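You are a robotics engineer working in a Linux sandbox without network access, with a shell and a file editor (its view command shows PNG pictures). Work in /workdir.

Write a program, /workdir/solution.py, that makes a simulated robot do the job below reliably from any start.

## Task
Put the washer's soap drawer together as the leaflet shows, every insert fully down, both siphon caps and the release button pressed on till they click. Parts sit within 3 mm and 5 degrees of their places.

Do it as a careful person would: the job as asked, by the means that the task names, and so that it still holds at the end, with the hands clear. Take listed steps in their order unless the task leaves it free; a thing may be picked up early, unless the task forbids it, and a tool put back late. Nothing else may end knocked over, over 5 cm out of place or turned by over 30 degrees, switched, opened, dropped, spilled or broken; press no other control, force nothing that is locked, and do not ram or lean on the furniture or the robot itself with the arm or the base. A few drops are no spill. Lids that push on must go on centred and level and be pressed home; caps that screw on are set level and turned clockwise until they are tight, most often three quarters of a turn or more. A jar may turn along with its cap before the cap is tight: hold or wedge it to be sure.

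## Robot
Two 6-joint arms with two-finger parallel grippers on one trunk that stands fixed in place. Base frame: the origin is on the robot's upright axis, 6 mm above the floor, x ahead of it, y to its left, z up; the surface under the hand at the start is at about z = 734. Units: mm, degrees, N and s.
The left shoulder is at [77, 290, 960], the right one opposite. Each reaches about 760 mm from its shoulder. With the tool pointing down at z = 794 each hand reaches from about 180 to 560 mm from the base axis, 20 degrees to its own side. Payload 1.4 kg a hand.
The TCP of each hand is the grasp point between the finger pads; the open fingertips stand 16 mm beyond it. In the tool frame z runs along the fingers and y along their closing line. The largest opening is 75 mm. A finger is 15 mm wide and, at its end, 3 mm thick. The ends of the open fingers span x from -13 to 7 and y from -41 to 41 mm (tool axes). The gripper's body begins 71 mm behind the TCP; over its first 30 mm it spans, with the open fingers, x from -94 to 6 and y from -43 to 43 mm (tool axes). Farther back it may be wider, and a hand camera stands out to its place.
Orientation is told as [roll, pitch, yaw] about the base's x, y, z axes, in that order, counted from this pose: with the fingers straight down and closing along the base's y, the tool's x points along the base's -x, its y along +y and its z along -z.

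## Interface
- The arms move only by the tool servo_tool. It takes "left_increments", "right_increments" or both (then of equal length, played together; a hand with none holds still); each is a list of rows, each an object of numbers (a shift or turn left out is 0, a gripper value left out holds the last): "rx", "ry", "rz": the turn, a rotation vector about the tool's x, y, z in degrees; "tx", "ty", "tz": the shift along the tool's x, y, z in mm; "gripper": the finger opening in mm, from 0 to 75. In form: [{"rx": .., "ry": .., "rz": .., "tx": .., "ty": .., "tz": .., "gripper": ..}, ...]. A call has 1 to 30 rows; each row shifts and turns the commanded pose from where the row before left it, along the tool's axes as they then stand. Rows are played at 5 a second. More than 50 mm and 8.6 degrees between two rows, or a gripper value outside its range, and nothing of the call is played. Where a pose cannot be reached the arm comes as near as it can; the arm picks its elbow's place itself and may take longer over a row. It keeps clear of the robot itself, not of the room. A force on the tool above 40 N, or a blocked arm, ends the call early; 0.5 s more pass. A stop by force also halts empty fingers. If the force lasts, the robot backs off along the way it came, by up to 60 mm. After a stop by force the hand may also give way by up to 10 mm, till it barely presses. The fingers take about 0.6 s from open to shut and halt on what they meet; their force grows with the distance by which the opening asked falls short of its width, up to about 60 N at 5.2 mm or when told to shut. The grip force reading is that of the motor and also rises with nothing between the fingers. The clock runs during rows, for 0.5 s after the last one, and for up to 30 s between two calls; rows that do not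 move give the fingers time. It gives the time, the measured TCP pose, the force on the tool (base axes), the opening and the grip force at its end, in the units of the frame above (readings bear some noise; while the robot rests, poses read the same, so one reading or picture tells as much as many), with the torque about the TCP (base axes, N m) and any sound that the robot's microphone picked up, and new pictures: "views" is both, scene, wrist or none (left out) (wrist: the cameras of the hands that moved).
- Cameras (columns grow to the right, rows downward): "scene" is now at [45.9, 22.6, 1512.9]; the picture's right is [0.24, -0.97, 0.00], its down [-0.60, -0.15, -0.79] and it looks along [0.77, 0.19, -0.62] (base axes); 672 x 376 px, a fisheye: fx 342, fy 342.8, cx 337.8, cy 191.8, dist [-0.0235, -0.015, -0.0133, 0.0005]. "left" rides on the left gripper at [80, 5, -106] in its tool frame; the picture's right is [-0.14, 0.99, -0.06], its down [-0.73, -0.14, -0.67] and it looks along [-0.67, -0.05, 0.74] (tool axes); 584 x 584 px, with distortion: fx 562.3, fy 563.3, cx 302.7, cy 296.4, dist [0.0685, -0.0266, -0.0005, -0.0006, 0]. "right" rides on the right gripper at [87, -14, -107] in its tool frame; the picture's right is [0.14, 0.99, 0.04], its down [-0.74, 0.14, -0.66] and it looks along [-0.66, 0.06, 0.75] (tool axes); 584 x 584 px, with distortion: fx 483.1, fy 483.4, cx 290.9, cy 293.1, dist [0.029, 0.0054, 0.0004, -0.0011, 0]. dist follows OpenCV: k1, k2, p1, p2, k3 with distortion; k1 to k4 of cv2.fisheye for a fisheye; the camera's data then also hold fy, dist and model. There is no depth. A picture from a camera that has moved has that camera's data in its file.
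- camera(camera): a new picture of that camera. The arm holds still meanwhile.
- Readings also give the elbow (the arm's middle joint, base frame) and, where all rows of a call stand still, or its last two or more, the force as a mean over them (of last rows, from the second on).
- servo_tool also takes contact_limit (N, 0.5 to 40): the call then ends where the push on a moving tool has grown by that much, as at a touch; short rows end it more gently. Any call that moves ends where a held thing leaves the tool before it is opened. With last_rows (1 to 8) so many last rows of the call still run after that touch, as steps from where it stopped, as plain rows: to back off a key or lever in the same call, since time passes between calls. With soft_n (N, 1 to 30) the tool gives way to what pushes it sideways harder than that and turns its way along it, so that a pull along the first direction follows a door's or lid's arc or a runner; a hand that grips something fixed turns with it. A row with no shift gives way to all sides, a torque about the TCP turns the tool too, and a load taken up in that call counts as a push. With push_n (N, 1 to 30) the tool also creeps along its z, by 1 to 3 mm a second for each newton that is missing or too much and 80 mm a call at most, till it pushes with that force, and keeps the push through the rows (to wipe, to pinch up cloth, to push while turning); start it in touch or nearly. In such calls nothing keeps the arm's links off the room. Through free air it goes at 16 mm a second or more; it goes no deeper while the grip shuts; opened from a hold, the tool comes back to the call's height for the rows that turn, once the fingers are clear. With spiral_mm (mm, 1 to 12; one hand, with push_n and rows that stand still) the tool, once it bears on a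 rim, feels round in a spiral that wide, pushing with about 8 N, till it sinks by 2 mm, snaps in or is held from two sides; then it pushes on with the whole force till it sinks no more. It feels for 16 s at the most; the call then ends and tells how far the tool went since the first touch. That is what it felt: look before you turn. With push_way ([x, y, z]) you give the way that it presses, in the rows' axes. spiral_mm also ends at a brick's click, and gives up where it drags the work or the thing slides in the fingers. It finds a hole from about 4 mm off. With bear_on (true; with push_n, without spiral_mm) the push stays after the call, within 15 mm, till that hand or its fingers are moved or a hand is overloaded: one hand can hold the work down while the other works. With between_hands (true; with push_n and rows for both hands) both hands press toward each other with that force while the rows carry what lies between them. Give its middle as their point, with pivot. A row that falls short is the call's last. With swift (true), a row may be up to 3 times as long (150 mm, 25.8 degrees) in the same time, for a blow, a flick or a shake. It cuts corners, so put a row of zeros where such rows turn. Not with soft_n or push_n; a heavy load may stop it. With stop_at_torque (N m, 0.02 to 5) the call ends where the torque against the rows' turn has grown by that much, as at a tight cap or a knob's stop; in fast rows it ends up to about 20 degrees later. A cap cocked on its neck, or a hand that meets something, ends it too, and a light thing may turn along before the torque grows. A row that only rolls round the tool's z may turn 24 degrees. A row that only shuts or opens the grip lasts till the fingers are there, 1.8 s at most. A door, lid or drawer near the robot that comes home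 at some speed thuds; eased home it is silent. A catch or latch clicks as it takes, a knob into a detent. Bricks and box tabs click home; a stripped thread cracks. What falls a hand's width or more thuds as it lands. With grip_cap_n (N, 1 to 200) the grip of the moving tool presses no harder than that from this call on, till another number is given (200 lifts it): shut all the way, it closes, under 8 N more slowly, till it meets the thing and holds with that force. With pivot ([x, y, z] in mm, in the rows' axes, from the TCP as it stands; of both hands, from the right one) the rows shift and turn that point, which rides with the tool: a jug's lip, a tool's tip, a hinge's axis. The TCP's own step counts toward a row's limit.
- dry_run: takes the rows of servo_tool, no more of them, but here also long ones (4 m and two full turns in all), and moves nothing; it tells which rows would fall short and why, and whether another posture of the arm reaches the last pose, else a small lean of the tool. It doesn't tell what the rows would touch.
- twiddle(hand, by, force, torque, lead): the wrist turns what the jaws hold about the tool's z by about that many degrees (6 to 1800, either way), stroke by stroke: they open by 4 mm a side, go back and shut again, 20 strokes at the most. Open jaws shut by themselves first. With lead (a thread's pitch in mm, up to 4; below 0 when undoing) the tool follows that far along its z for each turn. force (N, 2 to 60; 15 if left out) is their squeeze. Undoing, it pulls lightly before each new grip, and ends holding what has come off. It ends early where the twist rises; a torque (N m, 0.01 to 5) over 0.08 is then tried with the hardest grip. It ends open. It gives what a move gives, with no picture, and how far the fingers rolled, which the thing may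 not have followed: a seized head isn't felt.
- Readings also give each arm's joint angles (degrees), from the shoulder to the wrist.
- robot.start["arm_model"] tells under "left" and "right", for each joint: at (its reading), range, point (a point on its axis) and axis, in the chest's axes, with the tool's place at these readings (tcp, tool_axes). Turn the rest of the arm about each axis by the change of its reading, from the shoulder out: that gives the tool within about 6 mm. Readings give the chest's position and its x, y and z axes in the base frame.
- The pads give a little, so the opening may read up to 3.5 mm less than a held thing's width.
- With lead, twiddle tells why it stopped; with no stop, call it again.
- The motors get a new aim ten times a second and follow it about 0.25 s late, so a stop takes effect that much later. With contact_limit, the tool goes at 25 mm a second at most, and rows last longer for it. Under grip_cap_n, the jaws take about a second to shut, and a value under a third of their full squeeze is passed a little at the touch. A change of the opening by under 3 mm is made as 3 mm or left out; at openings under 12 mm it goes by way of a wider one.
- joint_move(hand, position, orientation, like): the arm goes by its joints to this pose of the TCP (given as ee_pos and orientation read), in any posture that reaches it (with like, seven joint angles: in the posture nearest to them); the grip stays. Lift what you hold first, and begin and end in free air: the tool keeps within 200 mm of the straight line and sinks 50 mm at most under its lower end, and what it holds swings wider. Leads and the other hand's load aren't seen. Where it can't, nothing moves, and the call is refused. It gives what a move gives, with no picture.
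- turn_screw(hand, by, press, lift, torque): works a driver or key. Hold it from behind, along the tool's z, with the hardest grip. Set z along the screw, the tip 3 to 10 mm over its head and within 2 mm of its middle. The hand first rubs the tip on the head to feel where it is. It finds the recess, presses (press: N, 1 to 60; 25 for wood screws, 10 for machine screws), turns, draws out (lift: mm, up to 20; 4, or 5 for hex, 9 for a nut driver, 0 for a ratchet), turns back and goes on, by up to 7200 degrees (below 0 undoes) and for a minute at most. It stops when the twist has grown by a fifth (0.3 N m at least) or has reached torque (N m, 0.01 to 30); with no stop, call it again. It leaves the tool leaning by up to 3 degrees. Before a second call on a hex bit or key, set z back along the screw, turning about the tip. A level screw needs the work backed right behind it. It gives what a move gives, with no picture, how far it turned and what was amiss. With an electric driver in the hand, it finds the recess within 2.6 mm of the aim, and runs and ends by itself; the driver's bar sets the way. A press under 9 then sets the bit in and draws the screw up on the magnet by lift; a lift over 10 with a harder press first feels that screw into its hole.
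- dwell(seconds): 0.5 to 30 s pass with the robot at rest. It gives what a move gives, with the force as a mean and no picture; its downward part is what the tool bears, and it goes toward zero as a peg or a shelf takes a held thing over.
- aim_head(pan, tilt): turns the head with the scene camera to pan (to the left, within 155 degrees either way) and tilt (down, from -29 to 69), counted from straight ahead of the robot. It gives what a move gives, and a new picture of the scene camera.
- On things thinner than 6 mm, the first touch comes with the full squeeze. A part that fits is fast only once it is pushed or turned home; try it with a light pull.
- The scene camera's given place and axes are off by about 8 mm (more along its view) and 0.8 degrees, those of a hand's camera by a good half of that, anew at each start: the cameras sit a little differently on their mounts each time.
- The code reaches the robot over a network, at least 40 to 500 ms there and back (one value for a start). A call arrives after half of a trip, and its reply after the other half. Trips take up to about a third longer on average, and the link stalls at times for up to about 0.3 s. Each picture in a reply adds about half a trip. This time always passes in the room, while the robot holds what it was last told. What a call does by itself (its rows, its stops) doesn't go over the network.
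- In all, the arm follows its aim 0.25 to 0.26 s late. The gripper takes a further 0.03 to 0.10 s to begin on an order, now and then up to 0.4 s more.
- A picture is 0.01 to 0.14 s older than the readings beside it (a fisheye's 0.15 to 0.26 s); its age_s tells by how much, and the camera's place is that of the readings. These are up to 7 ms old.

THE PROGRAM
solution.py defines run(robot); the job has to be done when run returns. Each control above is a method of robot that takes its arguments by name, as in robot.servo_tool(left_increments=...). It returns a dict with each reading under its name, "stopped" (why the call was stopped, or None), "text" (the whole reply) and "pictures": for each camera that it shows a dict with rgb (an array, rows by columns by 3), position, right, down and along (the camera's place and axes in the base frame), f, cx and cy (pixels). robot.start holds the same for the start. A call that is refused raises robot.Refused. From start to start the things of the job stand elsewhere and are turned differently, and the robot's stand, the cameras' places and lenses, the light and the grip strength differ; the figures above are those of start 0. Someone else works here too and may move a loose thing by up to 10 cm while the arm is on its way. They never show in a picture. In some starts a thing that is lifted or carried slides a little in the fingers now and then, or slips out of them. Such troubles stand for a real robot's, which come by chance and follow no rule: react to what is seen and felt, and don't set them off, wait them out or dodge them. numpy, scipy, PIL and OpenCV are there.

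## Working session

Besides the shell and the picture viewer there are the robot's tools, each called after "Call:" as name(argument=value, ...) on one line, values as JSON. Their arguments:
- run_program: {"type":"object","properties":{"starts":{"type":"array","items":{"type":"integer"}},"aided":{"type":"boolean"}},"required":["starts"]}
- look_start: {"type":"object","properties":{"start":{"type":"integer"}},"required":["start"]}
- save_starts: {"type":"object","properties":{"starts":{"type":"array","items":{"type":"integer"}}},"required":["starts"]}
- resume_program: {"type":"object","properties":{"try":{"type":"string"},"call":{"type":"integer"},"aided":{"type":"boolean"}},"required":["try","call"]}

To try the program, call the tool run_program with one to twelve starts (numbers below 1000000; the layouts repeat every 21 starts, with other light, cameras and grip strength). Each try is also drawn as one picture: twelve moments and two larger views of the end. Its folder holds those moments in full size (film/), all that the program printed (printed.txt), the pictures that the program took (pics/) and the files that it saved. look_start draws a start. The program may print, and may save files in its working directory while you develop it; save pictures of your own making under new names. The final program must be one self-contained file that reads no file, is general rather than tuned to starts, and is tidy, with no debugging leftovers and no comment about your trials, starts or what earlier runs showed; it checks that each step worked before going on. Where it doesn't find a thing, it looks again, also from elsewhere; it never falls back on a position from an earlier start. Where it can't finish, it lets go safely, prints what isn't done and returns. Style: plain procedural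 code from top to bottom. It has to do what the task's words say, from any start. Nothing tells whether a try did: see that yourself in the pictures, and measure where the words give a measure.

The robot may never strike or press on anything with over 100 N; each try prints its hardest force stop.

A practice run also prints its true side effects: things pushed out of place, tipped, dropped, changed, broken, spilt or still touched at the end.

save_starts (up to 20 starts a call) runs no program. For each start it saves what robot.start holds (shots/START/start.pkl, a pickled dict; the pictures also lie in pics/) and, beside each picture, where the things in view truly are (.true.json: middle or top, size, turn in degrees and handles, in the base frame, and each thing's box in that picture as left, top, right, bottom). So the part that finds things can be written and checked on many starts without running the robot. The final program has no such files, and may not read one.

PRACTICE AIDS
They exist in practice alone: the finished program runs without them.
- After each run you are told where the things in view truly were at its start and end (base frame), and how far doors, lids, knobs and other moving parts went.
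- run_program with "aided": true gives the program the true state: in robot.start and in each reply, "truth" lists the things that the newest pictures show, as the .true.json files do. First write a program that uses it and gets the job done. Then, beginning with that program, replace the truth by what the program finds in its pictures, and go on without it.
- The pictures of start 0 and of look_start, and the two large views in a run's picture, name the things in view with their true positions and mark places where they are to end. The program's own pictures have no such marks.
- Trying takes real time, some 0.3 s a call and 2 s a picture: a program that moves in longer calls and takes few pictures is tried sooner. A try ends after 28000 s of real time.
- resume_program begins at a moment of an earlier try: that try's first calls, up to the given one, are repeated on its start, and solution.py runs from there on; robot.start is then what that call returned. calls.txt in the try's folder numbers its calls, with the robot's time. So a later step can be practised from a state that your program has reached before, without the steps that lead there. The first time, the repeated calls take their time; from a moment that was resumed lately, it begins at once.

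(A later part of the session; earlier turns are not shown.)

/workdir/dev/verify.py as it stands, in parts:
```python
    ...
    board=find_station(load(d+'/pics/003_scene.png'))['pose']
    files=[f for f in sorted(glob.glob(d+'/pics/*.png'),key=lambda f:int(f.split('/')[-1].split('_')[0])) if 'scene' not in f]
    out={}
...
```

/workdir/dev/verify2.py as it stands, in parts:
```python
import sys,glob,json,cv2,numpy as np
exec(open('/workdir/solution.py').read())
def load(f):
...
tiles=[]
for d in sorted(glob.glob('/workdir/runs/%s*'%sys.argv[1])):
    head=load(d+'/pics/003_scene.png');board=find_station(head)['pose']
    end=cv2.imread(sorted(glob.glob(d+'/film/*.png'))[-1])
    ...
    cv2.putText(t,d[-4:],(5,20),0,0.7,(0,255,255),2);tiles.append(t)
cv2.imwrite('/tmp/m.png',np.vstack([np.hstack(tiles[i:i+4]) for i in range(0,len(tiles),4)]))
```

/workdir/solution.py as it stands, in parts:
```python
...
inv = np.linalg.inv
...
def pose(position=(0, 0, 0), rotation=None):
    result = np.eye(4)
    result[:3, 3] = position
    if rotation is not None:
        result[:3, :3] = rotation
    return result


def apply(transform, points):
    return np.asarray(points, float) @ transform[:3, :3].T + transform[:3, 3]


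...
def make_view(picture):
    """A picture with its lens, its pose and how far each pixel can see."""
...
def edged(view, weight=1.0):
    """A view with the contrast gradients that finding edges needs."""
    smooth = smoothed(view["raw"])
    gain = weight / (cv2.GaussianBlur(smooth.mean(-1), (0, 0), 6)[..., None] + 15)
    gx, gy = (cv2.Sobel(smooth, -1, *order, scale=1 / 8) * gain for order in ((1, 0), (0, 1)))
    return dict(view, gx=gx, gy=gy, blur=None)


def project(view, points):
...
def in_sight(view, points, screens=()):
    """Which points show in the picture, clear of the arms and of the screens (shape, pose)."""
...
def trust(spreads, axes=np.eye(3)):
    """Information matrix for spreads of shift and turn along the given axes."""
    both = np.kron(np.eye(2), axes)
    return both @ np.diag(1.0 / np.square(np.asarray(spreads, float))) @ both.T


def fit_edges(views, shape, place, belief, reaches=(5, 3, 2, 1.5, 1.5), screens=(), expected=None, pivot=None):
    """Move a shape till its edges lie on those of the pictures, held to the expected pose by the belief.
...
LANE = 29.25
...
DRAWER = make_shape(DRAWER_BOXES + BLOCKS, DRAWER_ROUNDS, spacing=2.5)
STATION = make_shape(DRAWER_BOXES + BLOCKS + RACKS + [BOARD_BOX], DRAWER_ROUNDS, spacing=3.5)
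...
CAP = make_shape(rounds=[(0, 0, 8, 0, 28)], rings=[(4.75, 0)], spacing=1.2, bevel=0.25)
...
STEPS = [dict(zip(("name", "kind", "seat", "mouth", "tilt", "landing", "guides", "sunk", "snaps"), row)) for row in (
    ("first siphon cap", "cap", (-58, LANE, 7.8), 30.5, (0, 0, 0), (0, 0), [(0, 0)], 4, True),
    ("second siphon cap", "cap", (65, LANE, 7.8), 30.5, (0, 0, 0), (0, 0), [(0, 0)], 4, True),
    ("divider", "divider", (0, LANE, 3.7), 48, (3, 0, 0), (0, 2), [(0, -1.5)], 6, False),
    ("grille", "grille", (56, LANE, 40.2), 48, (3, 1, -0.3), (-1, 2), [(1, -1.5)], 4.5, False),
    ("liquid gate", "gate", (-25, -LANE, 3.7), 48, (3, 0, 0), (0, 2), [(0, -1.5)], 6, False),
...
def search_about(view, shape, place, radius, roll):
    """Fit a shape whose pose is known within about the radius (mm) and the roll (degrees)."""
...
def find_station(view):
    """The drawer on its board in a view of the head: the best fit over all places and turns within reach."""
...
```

View /tmp/m1.png

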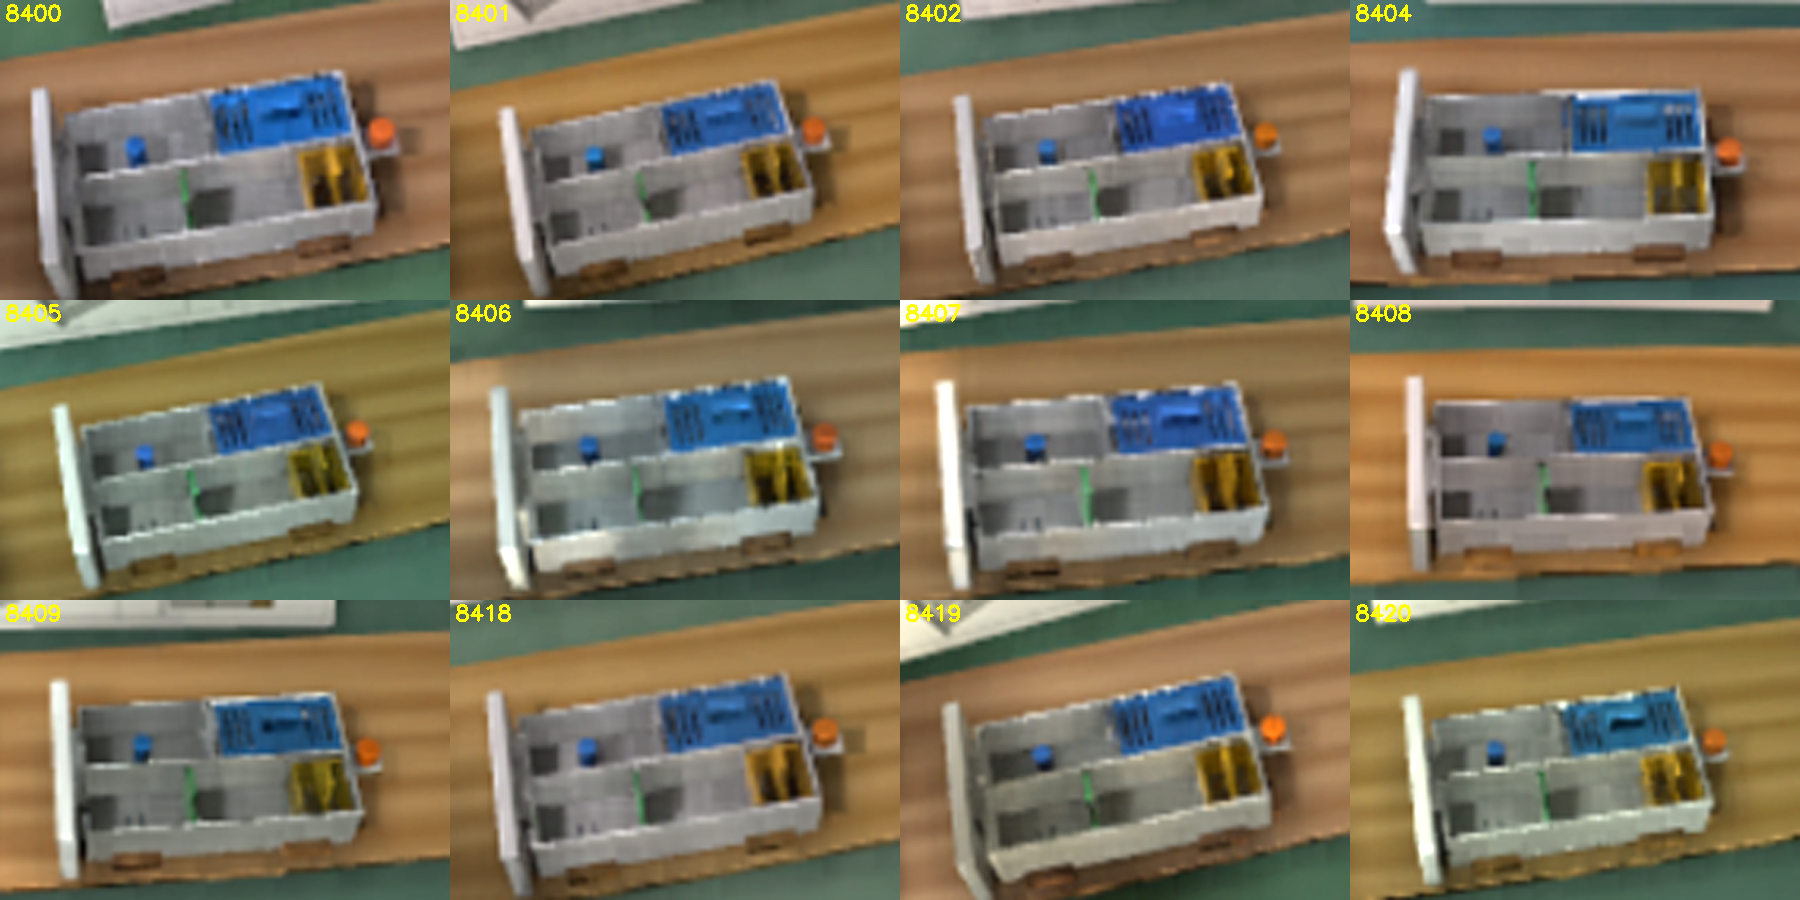

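View /tmp/m2.png

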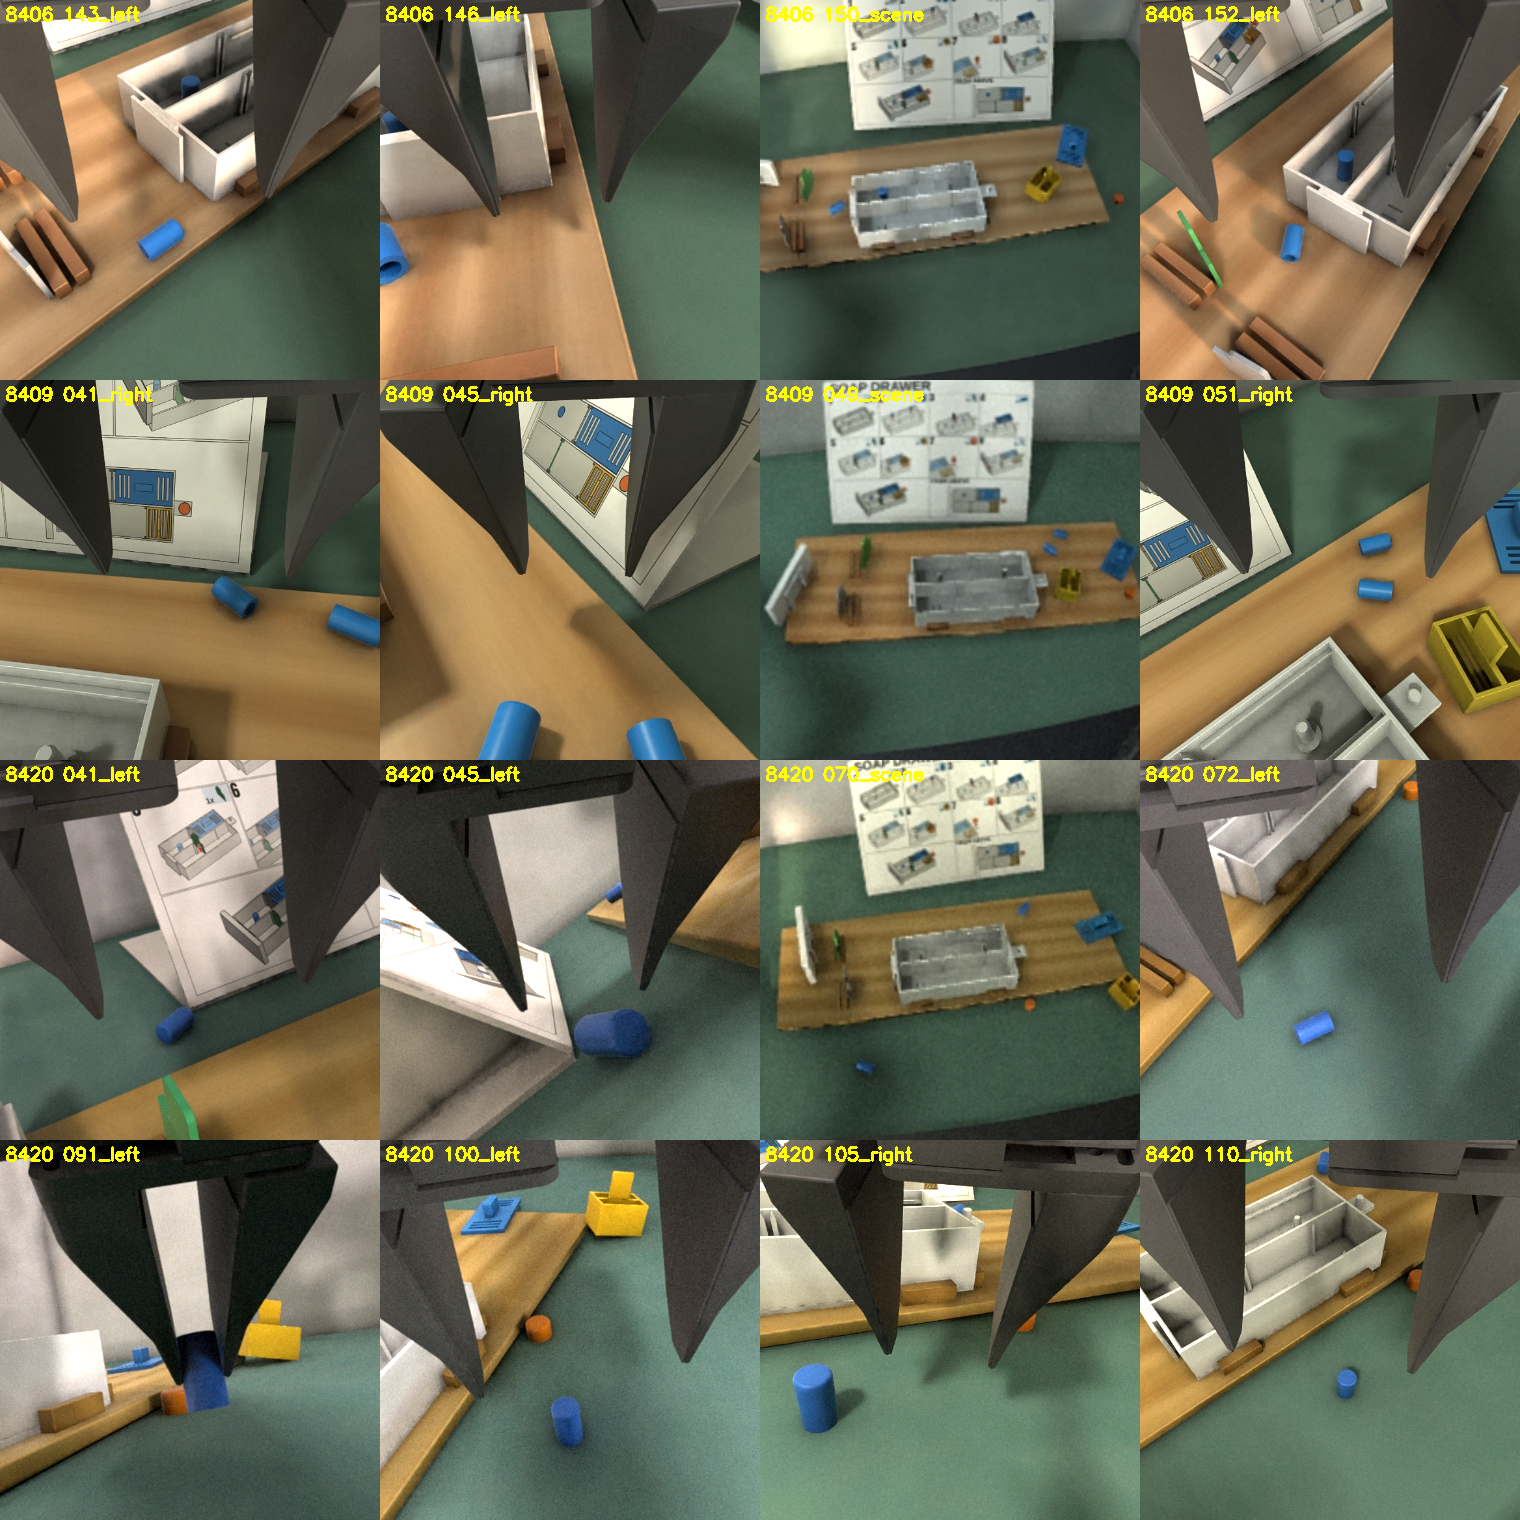

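```bash
cd /workdir && cat > dev/verify3.py <<'EOF'
"""verify3.py prefix : measure the second cap in wrist pictures taken before the grille covers it"""
import sys,glob,json,cv2,numpy as np
exec(open('/workdir/solution.py').read())
np.set_printoptions(precision=1,suppress=True)
def load(f):
    j=json.load(open(f.replace('.png','.json')));j['rgb']=cv2.imread(f)[...,::-1].copy();return make_view(j)
for d in sorted(glob.glob('/workdir/runs/%s*'%sys.argv[1])):
    board=find_station(load(d+'/pics/003_scene.png'))['pose']
    files=[f for f in sorted(glob.glob(d+'/pics/*.png'),key=lambda f:int(f.split('/')[-1].split('_')[0])) if 'scene' not in f]
    best=None;tried=0
    for f in files[-50:-68:-1]:
        v=load(f);top=apply(board,[(65,LANE,36)]);px=project(v,top)[0]
        if not (60<px.min() and px.max()<524) or not in_sight(v,top,[(DRAWER,board)]).all(): continue
        tried+=1
        fit=search_about(v,STATION,board,60,9);e=edged(v)
        dr=fit_edges([e],DRAWER,fit['pose'],trust([2]*3+[.5]*3),(3,2,1.5));D=dr['pose'];p=D@pose(STEPS[1]['seat'])
        r=max((fit_edges([e],CAP,p@pose(h*Z),trust([.3,.3,3,.4,.4,.3]),(3,2,1.5),[(DRAWER,D)]) for h in (0,2,4,6,9)),key=lambda r:r['score'])
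        if dr['score']>0.35 and (best is None or r['score']>best[0]): best=(r['score'],dr['score'],(inv(p)@r['pose'])[:3,3],f.split('/')[-1])
        if best and best[0]>0.6 or tried>=7: break
    print(d[-9:],best and ('cap fit %.2f drawer fit %.2f'%best[:2],best[2],best[3]),flush=True)
EOF
timeout 570 python dev/verify3.py 044; cmp solution.py final_044.py && echo unchanged
```

```text
start8400 ('cap fit 0.64 drawer fit 0.60', array([-0. ,  0. ,  0.2]), '264_right.png')
start8401 ('cap fit 0.67 drawer fit 0.57', array([0.1, 0.2, 0.1]), '234_right.png')
start8402 ('cap fit 0.67 drawer fit 0.60', array([ 0. ,  0. , -0.3]), '306_right.png')
start8404 ('cap fit 0.70 drawer fit 0.58', array([ 0. , -0.4,  0.5]), '282_right.png')
start8405 ('cap fit 0.31 drawer fit 0.56', array([-0. ,  0.1,  5.3]), '353_left.png')
start8406 ('cap fit 0.67 drawer fit 0.50', array([ 0. , -0. ,  0.2]), '287_left.png')
start8407 ('cap fit 0.31 drawer fit 0.43', array([-0. , -0. , -0.9]), '318_left.png')
start8408 ('cap fit 0.63 drawer fit 0.58', array([ 0., -0., -0.]), '297_left.png')
start8409 ('cap fit 0.69 drawer fit 0.62', array([-0.1, -0. , -1.2]), '236_left.png')
start8418 ('cap fit 0.66 drawer fit 0.61', array([ 0. ,  0.1, -0.2]), '247_right.png')
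start8419 ('cap fit 0.36 drawer fit 0.55', array([0.5, 0. , 6.2]), '226_right.png')
start8420 ('cap fit 0.69 drawer fit 0.56', array([ 0. , -0.3, -0.5]), '296_left.png')
unchanged
```

Call:
run_program(starts=[8403,8410,8411,8412,8413,8414,8415,8416,8417])

```text
start 8403: the program ran to its end; ended at 880 s after 472 calls; force stops 0; side effects: none; picture: runs/045_start8403/film.png
truly, at the start (base frame, mm): grey divider middle [416.0, 261.0, 788.0], turned 77.0 degrees; green liquid gate middle [516.0, 222.0, 788.0], turned 92.0 degrees; yellow strainer middle [468.0, -283.0, 788.0], turned -69.0 degrees; blue grille middle [554.0, -236.0, 769.0], turned -178.0 degrees; front panel middle [540.0, 337.0, 790.0], turned 43.0 degrees; blue siphon cap middle [554.0, -9.0, 765.0], turned 21.0 degrees; blue siphon cap middle [620.0, -171.0, 765.0], turned -135.0 degrees; orange release button middle [398.0, -234.0, 764.0], turned 169.0 degrees; soap drawer middle [454.0, 10.0, 781.0], turned -87.0 degrees; drawer work board middle [493.0, 24.0, 758.0], turned -87.0 degrees
truly, at the end (base frame, mm): grey divider middle [483.0, 22.0, 792.0], turned 93.0 degrees; green liquid gate middle [423.0, 44.0, 792.0], turned 93.0 degrees; yellow strainer middle [429.0, -66.0, 792.0], turned -87.0 degrees; blue grille middle [486.0, -33.0, 809.0], turned -87.0 degrees; front panel middle [446.0, 141.0, 791.0], turned -87.0 degrees; blue siphon cap middle [479.0, 80.0, 779.0], turned -12.0 degrees; orange release button middle [460.0, -107.0, 800.0], turned 34.0 degrees
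The soap drawer is put together.

start 8410: the program ran to its end; ended at 966 s after 525 calls; force stops 0; side effects: none; picture: runs/045_start8410/film.png
truly, at the start (base frame, mm): grey divider middle [553.0, 168.0, 783.0], turned -106.0 degrees; green liquid gate middle [465.0, 141.0, 783.0], turned -87.0 degrees; yellow strainer middle [327.0, -240.0, 778.0], turned 128.0 degrees; blue grille middle [535.0, -418.0, 763.0], turned -31.0 degrees; front panel middle [425.0, 230.0, 785.0], turned 109.0 degrees; blue siphon cap middle [604.0, 181.0, 760.0], turned -155.0 degrees; blue siphon cap middle [463.0, -371.0, 760.0], turned 160.0 degrees; orange release button middle [324.0, -174.0, 747.0], turned 76.0 degrees; soap drawer middle [453.0, -73.0, 776.0], turned -96.0 degrees; drawer work board middle [494.0, -66.0, 753.0], turned -96.0 degrees
truly, at the end (base frame, mm): grey divider middle [483.0, -65.0, 787.0], turned -96.0 degrees; green liquid gate middle [428.0, -34.0, 787.0], turned -96.0 degrees; yellow strainer middle [416.0, -143.0, 787.0], turned 84.0 degrees; blue grille middle [477.0, -120.0, 803.0], turned 84.0 degrees; front panel middle [467.0, 58.0, 786.0], turned -96.0 degrees; blue siphon cap middle [490.0, -7.0, 774.0], turned -116.0 degrees; orange release button middle [440.0, -189.0, 795.0], turned -129.0 degrees
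The soap drawer is put together.

start 8411: the program ran to its end; ended at 1036 s after 594 calls; force stops 0; side effects: none; picture: runs/045_start8411/film.png
truly, at the start (base frame, mm): grey divider middle [437.0, 199.0, 779.0], turned 74.0 degrees; green liquid gate middle [537.0, 235.0, 779.0], turned 93.0 degrees; yellow strainer middle [404.0, -360.0, 774.0], turned 78.0 degrees; blue grille middle [537.0, -275.0, 760.0], turned -122.0 degrees; front panel middle [466.0, 303.0, 781.0], turned 110.0 degrees; blue siphon cap middle [625.0, -316.0, 756.0], turned 165.0 degrees; orange release button middle [394.0, -253.0, 743.0], turned -94.0 degrees
truly, at the end (base frame, mm): grey divider middle [500.0, 12.0, 783.0], turned 94.0 degrees; green liquid gate middle [439.0, 33.0, 783.0], turned 94.0 degrees; yellow strainer middle [446.0, -77.0, 783.0], turned 93.0 degrees; blue grille middle [503.0, -44.0, 800.0], turned -87.0 degrees; front panel middle [463.0, 130.0, 782.0], turned -87.0 degrees; blue siphon cap middle [496.0, 70.0, 770.0], turned -157.0 degrees; orange release button middle [478.0, -118.0, 791.0], turned -10.0 degrees
The soap drawer is put together.

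start 8412: the program ran to its end; ended at 961 s after 483 calls; force stops 0; side effects: none; picture: runs/045_start8412/film.png
truly, at the start (base frame, mm): grey divider middle [597.0, 86.0, 774.0], turned -90.0 degrees; green liquid gate middle [498.0, 117.0, 774.0], turned 85.0 degrees; yellow strainer middle [381.0, -276.0, 762.0], turned 85.0 degrees; blue grille middle [540.0, -388.0, 754.0], turned 84.0 degrees; front panel middle [463.0, 228.0, 776.0], turned 173.0 degrees; blue siphon cap middle [629.0, 143.0, 751.0], turned -31.0 degrees; orange release button middle [450.0, -485.0, 738.0], turned 150.0 degrees; soap drawer middle [504.0, -115.0, 767.0], turned -95.0 degrees; drawer work board middle [545.0, -107.0, 744.0], turned -95.0 degrees
truly, at the end (base frame, mm): yellow strainer middle [469.0, -186.0, 778.0], turned 85.0 degrees; blue grille middle [529.0, -163.0, 794.0], turned -95.0 degrees; front panel middle [515.0, 16.0, 777.0], turned -95.0 degrees; blue siphon cap middle [539.0, -48.0, 765.0], turned 45.0 degrees; orange release button middle [494.0, -231.0, 786.0], turned 110.0 degrees
The soap drawer is put together.

start 8413: the program ran to its end; ended at 969 s after 493 calls; force stops 0; side effects: none; picture: runs/045_start8413/film.png
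truly, at the start (base frame, mm): grey divider middle [455.0, 158.0, 775.0], turned 93.0 degrees; green liquid gate middle [560.0, 164.0, 775.0], turned 94.0 degrees; yellow strainer middle [396.0, -363.0, 763.0], turned 20.0 degrees; blue grille middle [592.0, -337.0, 756.0], turned 3.0 degrees; front panel middle [422.0, 211.0, 777.0], turned -115.0 degrees; blue siphon cap middle [627.0, 192.0, 752.0], turned -166.0 degrees; blue siphon cap middle [579.0, -241.0, 752.0], turned -49.0 degrees; orange release button middle [408.0, -221.0, 739.0], turned 21.0 degrees; soap drawer middle [494.0, -72.0, 768.0], turned -87.0 degrees; drawer work board middle [533.0, -58.0, 745.0], turned -87.0 degrees
truly, at the end (base frame, mm): grey divider middle [522.0, -59.0, 779.0], turned 93.0 degrees; green liquid gate middle [462.0, -37.0, 779.0], turned 93.0 degrees; yellow strainer middle [469.0, -147.0, 779.0], turned 93.0 degrees; blue grille middle [526.0, -115.0, 796.0], turned 93.0 degrees; front panel middle [486.0, 60.0, 778.0], turned -86.0 degrees; blue siphon cap middle [519.0, -1.0, 766.0], turned -117.0 degrees; orange release button middle [501.0, -188.0, 787.0], turned -63.0 degrees
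The soap drawer is put together.

start 8414: the program ran to its end; ended at 1034 s after 467 calls; force stops 0; side effects: none; picture: runs/045_start8414/film.png
truly, at the start (base frame, mm): grey divider middle [542.0, 236.0, 778.0], turned -76.0 degrees; green liquid gate middle [445.0, 232.0, 778.0], turned -86.0 degrees; yellow strainer middle [492.0, -275.0, 778.0], turned 111.0 degrees; blue grille middle [615.0, -260.0, 759.0], turned -139.0 degrees; front panel middle [465.0, 327.0, 780.0], turned -88.0 degrees; blue siphon cap middle [604.0, 275.0, 755.0], turned 38.0 degrees; blue siphon cap middle [545.0, -149.0, 755.0], turned 46.0 degrees; orange release button middle [395.0, -247.0, 742.0], turned -35.0 degrees
truly, at the end (base frame, mm): grey divider middle [501.0, 30.0, 782.0], turned -86.0 degrees; green liquid gate middle [441.0, 52.0, 782.0], turned -86.0 degrees; yellow strainer middle [449.0, -58.0, 782.0], turned 94.0 degrees; blue grille middle [505.0, -25.0, 799.0], turned -86.0 degrees; front panel middle [464.0, 149.0, 781.0], turned -86.0 degrees; blue siphon cap middle [497.0, 88.0, 769.0], turned 105.0 degrees; orange release button middle [481.0, -99.0, 790.0], turned -129.0 degrees
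The soap drawer is put together.

start 8415: the program ran to its end; ended at 452 s after 137 calls; force stops 0; side effects: none; picture: runs/045_start8415/film.png
truly, at the start (base frame, mm): grey divider middle [475.0, 225.0, 781.0], turned 76.0 degrees; green liquid gate middle [601.0, 181.0, 781.0], turned 77.0 degrees; yellow strainer middle [436.0, -226.0, 781.0], turned 50.0 degrees; blue grille middle [682.0, -334.0, 760.0], turned 1.0 degrees; front panel middle [556.0, 324.0, 783.0], turned 88.0 degrees; blue siphon cap middle [613.0, -38.0, 758.0], turned 179.0 degrees; blue siphon cap middle [684.0, -280.0, 746.0], turned -3.0 degrees; orange release button middle [504.0, -384.0, 745.0], turned -30.0 degrees; soap drawer middle [511.0, -28.0, 774.0], turned -90.0 degrees; drawer work board middle [551.0, -16.0, 751.0], turned -90.0 degrees
truly, at the end (base frame, mm): grey divider middle [475.0, 225.0, 781.0], turned 76.0 degrees; green liquid gate middle [601.0, 181.0, 781.0], turned 77.0 degrees; yellow strainer middle [436.0, -226.0, 781.0], turned 50.0 degrees; blue grille middle [682.0, -334.0, 760.0], turned 1.0 degrees; front panel middle [556.0, 324.0, 783.0], turned 88.0 degrees; blue siphon cap middle [541.0, 42.0, 773.0], turned -5.0 degrees; orange release button middle [504.0, -384.0, 745.0], turned -30.0 degrees
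Stopped because the second siphon cap cannot be gripped where it lies. Not done: second siphon cap, divider, grille, liquid gate, strainer, release button, front panel.

start 8416: the program ran to its end; ended at 818 s after 475 calls; force stops 0; side effects: none; picture: runs/045_start8416/film.png
truly, at the start (base frame, mm): grey divider middle [454.0, 185.0, 786.0], turned 87.0 degrees; green liquid gate middle [559.0, 179.0, 786.0], turned -93.0 degrees; yellow strainer middle [450.0, -231.0, 786.0], turned 92.0 degrees; blue grille middle [587.0, -369.0, 766.0], turned 42.0 degrees; front panel middle [424.0, 257.0, 788.0], turned -72.0 degrees; blue siphon cap middle [612.0, 32.0, 763.0], turned -154.0 degrees; blue siphon cap middle [630.0, -190.0, 750.0], turned 14.0 degrees; orange release button middle [390.0, -344.0, 762.0], turned 80.0 degrees; soap drawer middle [466.0, -48.0, 779.0], turned -93.0 degrees; drawer work board middle [506.0, -38.0, 756.0], turned -93.0 degrees
truly, at the end (base frame, mm): grey divider middle [496.0, -38.0, 790.0], turned 87.0 degrees; green liquid gate middle [439.0, -9.0, 790.0], turned -94.0 degrees; yellow strainer middle [433.0, -119.0, 790.0], turned 87.0 degrees; blue grille middle [493.0, -93.0, 806.0], turned 87.0 degrees; front panel middle [474.0, 85.0, 789.0], turned -93.0 degrees; blue siphon cap middle [499.0, 20.0, 777.0], turned 117.0 degrees; orange release button middle [459.0, -164.0, 798.0], turned 89.0 degrees
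The soap drawer is put together.

start 8417: the program ran to its end; ended at 621 s after 261 calls; force stops 0; side effects: none; picture: runs/045_start8417/film.png
truly, at the start (base frame, mm): grey divider middle [444.0, 116.0, 785.0], turned 93.0 degrees; green liquid gate middle [565.0, 148.0, 785.0], turned 95.0 degrees; yellow strainer middle [515.0, -278.0, 785.0], turned -132.0 degrees; blue grille middle [604.0, -393.0, 765.0], turned 167.0 degrees; front panel middle [445.0, 175.0, 787.0], turned -64.0 degrees; blue siphon cap middle [569.0, 108.0, 762.0], turned 84.0 degrees; blue siphon cap middle [516.0, 98.0, 762.0], turned 101.0 degrees; soap drawer middle [507.0, -90.0, 778.0], turned -85.0 degrees; drawer work board middle [546.0, -75.0, 755.0], turned -85.0 degrees
truly, at the end (base frame, mm): grey divider middle [444.0, 116.0, 785.0], turned 93.0 degrees; green liquid gate middle [565.0, 148.0, 785.0], turned 95.0 degrees; yellow strainer middle [515.0, -278.0, 785.0], turned -132.0 degrees; blue grille middle [604.0, -393.0, 765.0], turned 167.0 degrees; front panel middle [445.0, 175.0, 787.0], turned -64.0 degrees; blue siphon cap middle [530.0, -18.0, 776.0], turned -149.0 degrees; blue siphon cap middle [212.0, 273.0, 749.0], turned 39.0 degrees; orange release button middle [502.0, -445.0, 749.0], turned 19.0 degrees
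Stopped because the second siphon cap cannot be gripped where it lies. Not done: second siphon cap, divider, grille, liquid gate, strainer, release button, front panel.
```

View /workdir/runs/045_start8415/film.png

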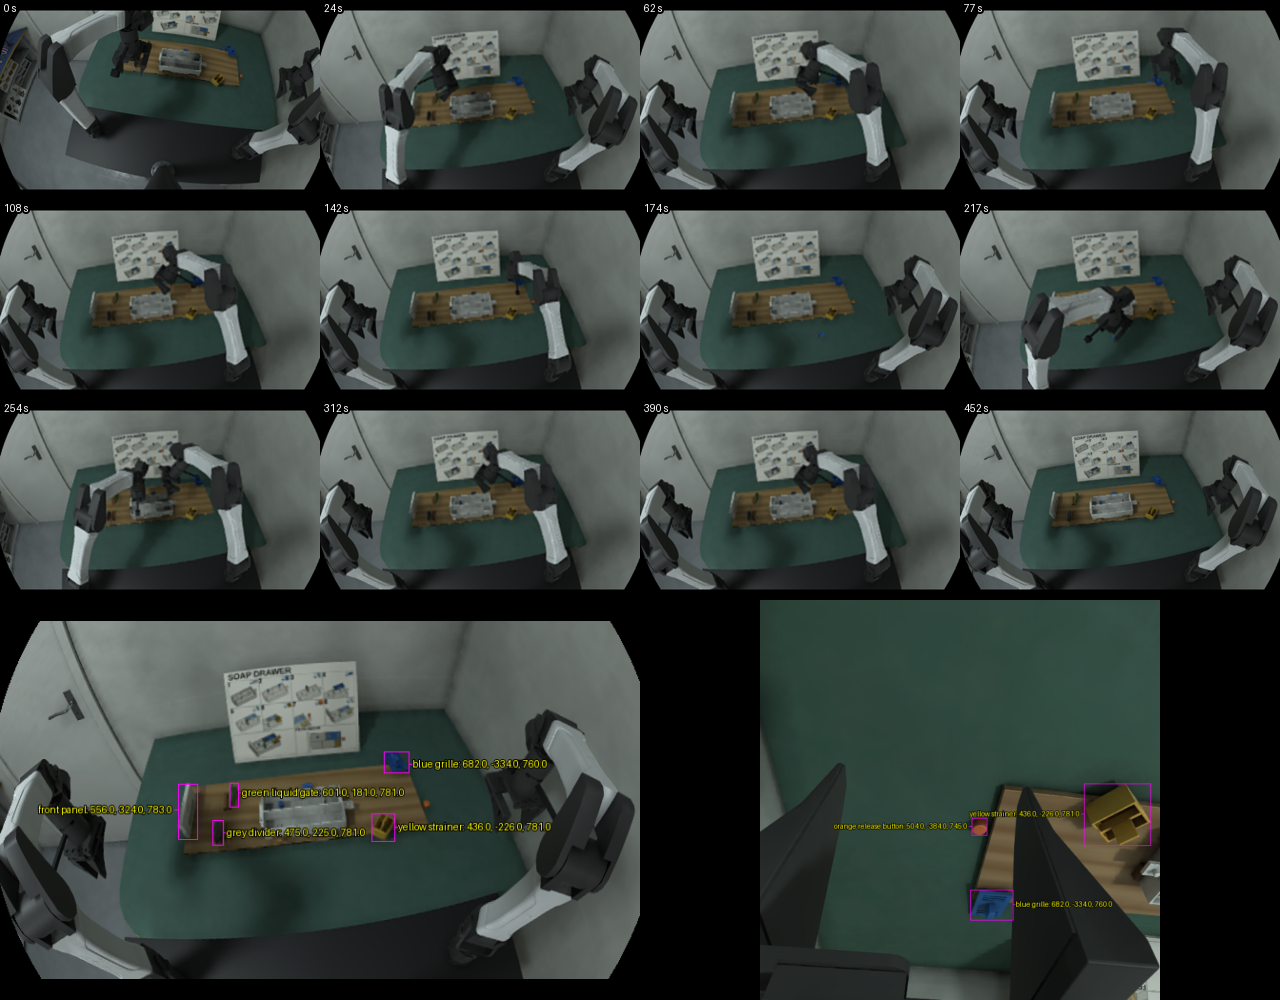

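View /workdir/runs/045_start8417/film.png

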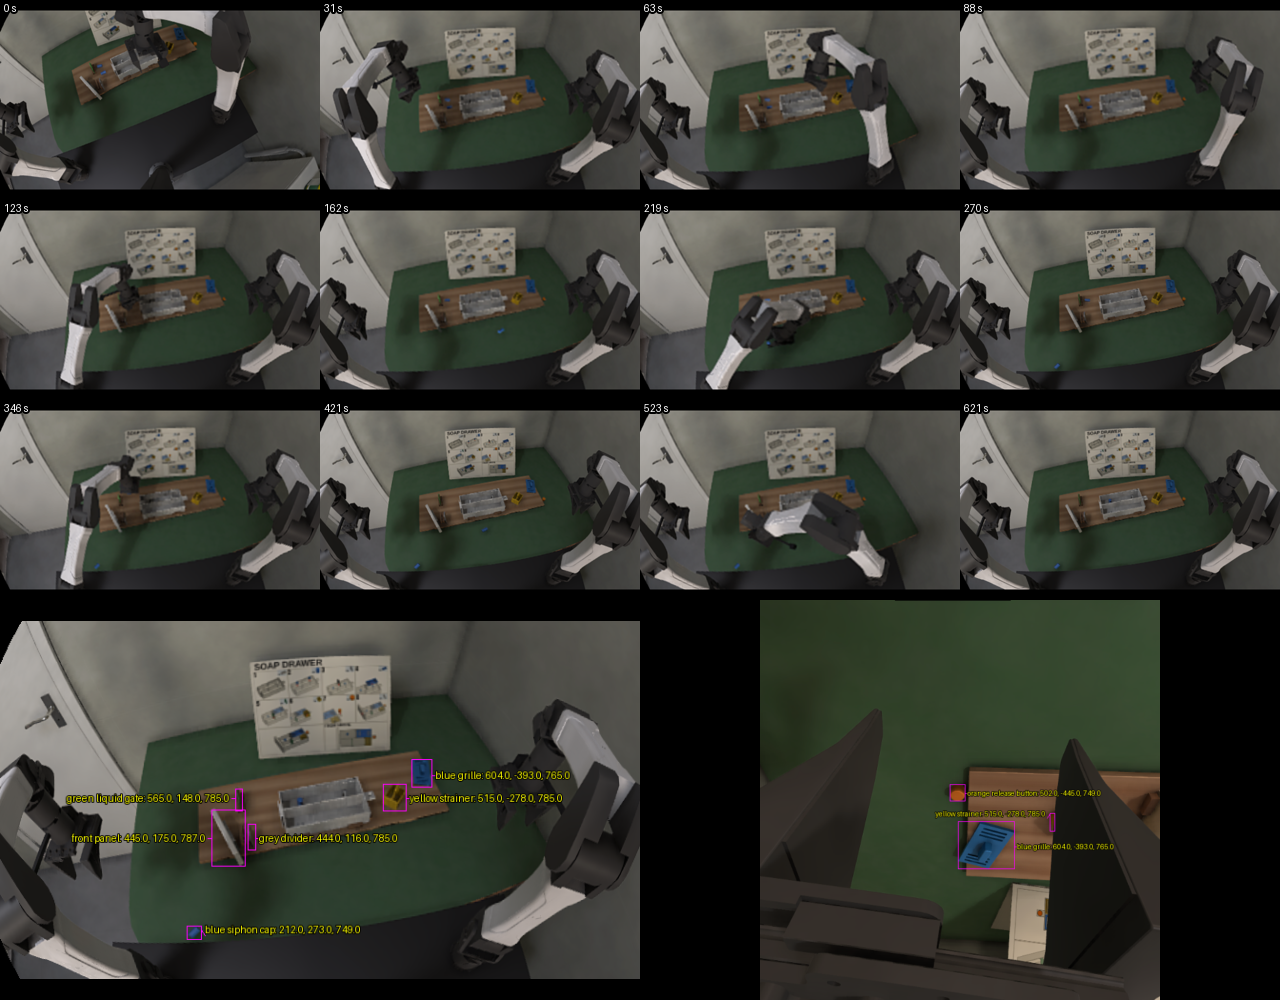

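```bash
cd /workdir; for s in 8415 8417; do ls runs/045_start$s/pics | grep png | sort -n | tail -n +17 | sed 's/.png//' | tr '\n' ' '; echo; done; awk 'NR>100{printf "%s:%s ", $1, substr($4,1,1)}' runs/045_start8417/calls.txt; echo; for d in runs/045_*; do echo "$(basename $d) head looks at $(grep aim_head $d/calls.txt | tail -n +2 | awk '{printf "%s ", $1}')"; done; cat dev/load.py
```

```text
043_right 046_right 050_right 066_right 075_right 080_left 092_left 102_left 105_left 119_left 120_right 122_left 123_right 149_right 152_right 155_right 158_right 161_right 163_right 166_right 169_right 
044_left 048_left 065_left 076_right 081_left 099_left 109_left 114_right 130_scene 132_left 136_right 138_right 140_right 145_left 159_left 161_left 165_left 185_left 194_left 199_right 202_scene 204_right 206_right 208_right 213_left 228_left 239_left 243_right 257_right 258_left 260_right 261_left 266_right 267_left 285_right 287_right 289_right 291_right 293_right 295_right 297_right 299_right 
101:j 102:s 103:a 104:s 105:c 106:s 107:s 108:c 109:s 110:c 111:s 112:c 113:s 114:s 115:j 116:c 117:s 118:s 119:s 120:s 121:s 122:s 123:s 124:s 125:s 126:s 127:s 128:s 129:c 130:s 131:c 132:s 133:j 134:c 135:s 136:s 137:s 138:s 139:s 140:s 141:s 142:s 143:s 144:s 145:s 146:s 147:s 148:s 149:s 150:s 151:s 152:j 153:c 154:s 155:s 156:s 157:s 158:s 159:s 160:s 161:c 162:s 163:s 164:j 165:c 166:s 167:s 168:a 169:s 170:c 171:s 172:c 173:s 174:c 175:s 176:s 177:j 178:c 179:s 180:s 181:s 182:s 183:s 184:s 185:s 186:s 187:s 188:s 189:s 190:s 191:j 192:c 193:s 194:s 195:s 196:s 197:s 198:s 199:s 200:s 201:s 202:c 203:s 204:s 205:j 206:c 207:s 208:s 209:s 210:s 211:s 212:s 213:s 214:s 215:s 216:s 217:j 218:s 219:c 220:c 221:s 222:c 223:c 224:s 225:s 226:s 227:s 228:c 229:c 230:s 231:s 232:s 233:s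 234:s 235:s 236:s 237:s 238:s 239:s 240:s 241:s 242:s 243:s 244:s 245:c 246:s 247:c 248:s 249:c 250:s 251:c 252:s 253:c 254:s 255:c 256:s 257:c 258:s 259:c 260:s 261:s 
045_start8403 head looks at 
045_start8410 head looks at 104 
045_start8411 head looks at 177 522 
045_start8412 head looks at 420 
045_start8413 head looks at 
045_start8414 head looks at 
045_start8415 head looks at 
045_start8416 head looks at 
045_start8417 head looks at 103 168 
exec(open('/workdir/dev/v.py').read())
import zlib
def log(*a):
    if VERB: print(*[round(float(x),2) if isinstance(x,(float,np.floating)) else x for x in a])
def keep(*a): pass
VERB=1
np.set_printoptions(precision=1,suppress=True,linewidth=200)
def picfiles(run):
    return sorted([f for f in glob.glob(run+'/pics/*.png') if '/000_' not in f],key=lambda f:int(os.path.basename(f).split('_')[0]))
def fat(run,s):
    f=picfiles(run)[s['pic']-1];p=json.load(open(f[:-3]+'json'))
    v=make_view(dict(position=[0,0,0],right=X,down=Y,along=Z,f=1,cx=0,cy=0,rgb=cv2.imread(f)[:,:,::-1].copy()))
    v.update({k:x for k,x in s.items() if k!='range'})
    v['range']=np.frombuffer(zlib.decompress(s['range'][1]),np.float32).reshape(s['range'][2]).copy();return v
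def load(run,k=0):
    tag,a,w=pickle.load(open(sorted(glob.glob(run+'/state_*.pkl'))[k],'rb'))
    WORLD.clear();WORLD.update(w);WORLD['views']=[fat(run,s) for s in w.get('views',[])]
    for h in HANDS: ARMS[h].clear();ARMS[h].update(a[h])
    for k in KINDS.values(): k.pop('tables',0)
NAME={'cap':'blue siphon cap','button':'orange release button','divider':'grey divider','gate':'green liquid gate','grille':'blue grille','strainer':'yellow strainer','panel':'front panel'}
def truths(run):
    T={}
    for r in pickle.load(open(run+'/replies.pkl','rb')):
        for t in r[3].get('truth',[]) or []: T[(t['name'],tuple(np.round(np.array(t.get('centre',t.get('top')))/8)))]=t
    return list(T.values())
def true_parts(run):
    T=truths(run);d=[t for t in T if t['name']=='soap drawer'][0]
    D=pose(d['centre'],turn(Z*d['yaw']))@pose((-11.5,0,-24));M=WORLD['board']@inv(D);out=[]
    for k in NAME:
        for t in T:
            if t['name']==NAME[k]: out.append((k,apply(M,t['centre']),t))
    return out
```

```bash
cd /workdir && cat > dev/pics.py <<'EOF'
"""pics.py rundir name name ... [rundir name ...] -> /tmp/m.png"""
import cv2,numpy as np,sys,glob,os
t=[]
for a in sys.argv[1:]:
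    if os.path.isdir(a): d=a;continue
    f=glob.glob(f'{d}/pics/{a}_*.png')[0];im=cv2.imread(f)
    im=im[40:376,150:486] if 'scene' in f else im[::-1,::-1]
    im=cv2.resize(im.copy(),(400,400));im=np.clip(im*(100/im.mean()),0,255).astype(np.uint8)
    cv2.putText(im,d[-4:]+' '+os.path.basename(f)[:-4],(5,20),0,0.6,(0,255,255),2);t.append(im)
while len(t)%4: t.append(t[0]*0)
cv2.imwrite('/tmp/m.png',np.vstack([np.hstack(t[i:i+4]) for i in range(0,len(t),4)]))
EOF
python dev/pics.py runs/045_start8415 149 152 155 169 runs/045_start8417 099 109 114 132
```

```text
(no output)
```

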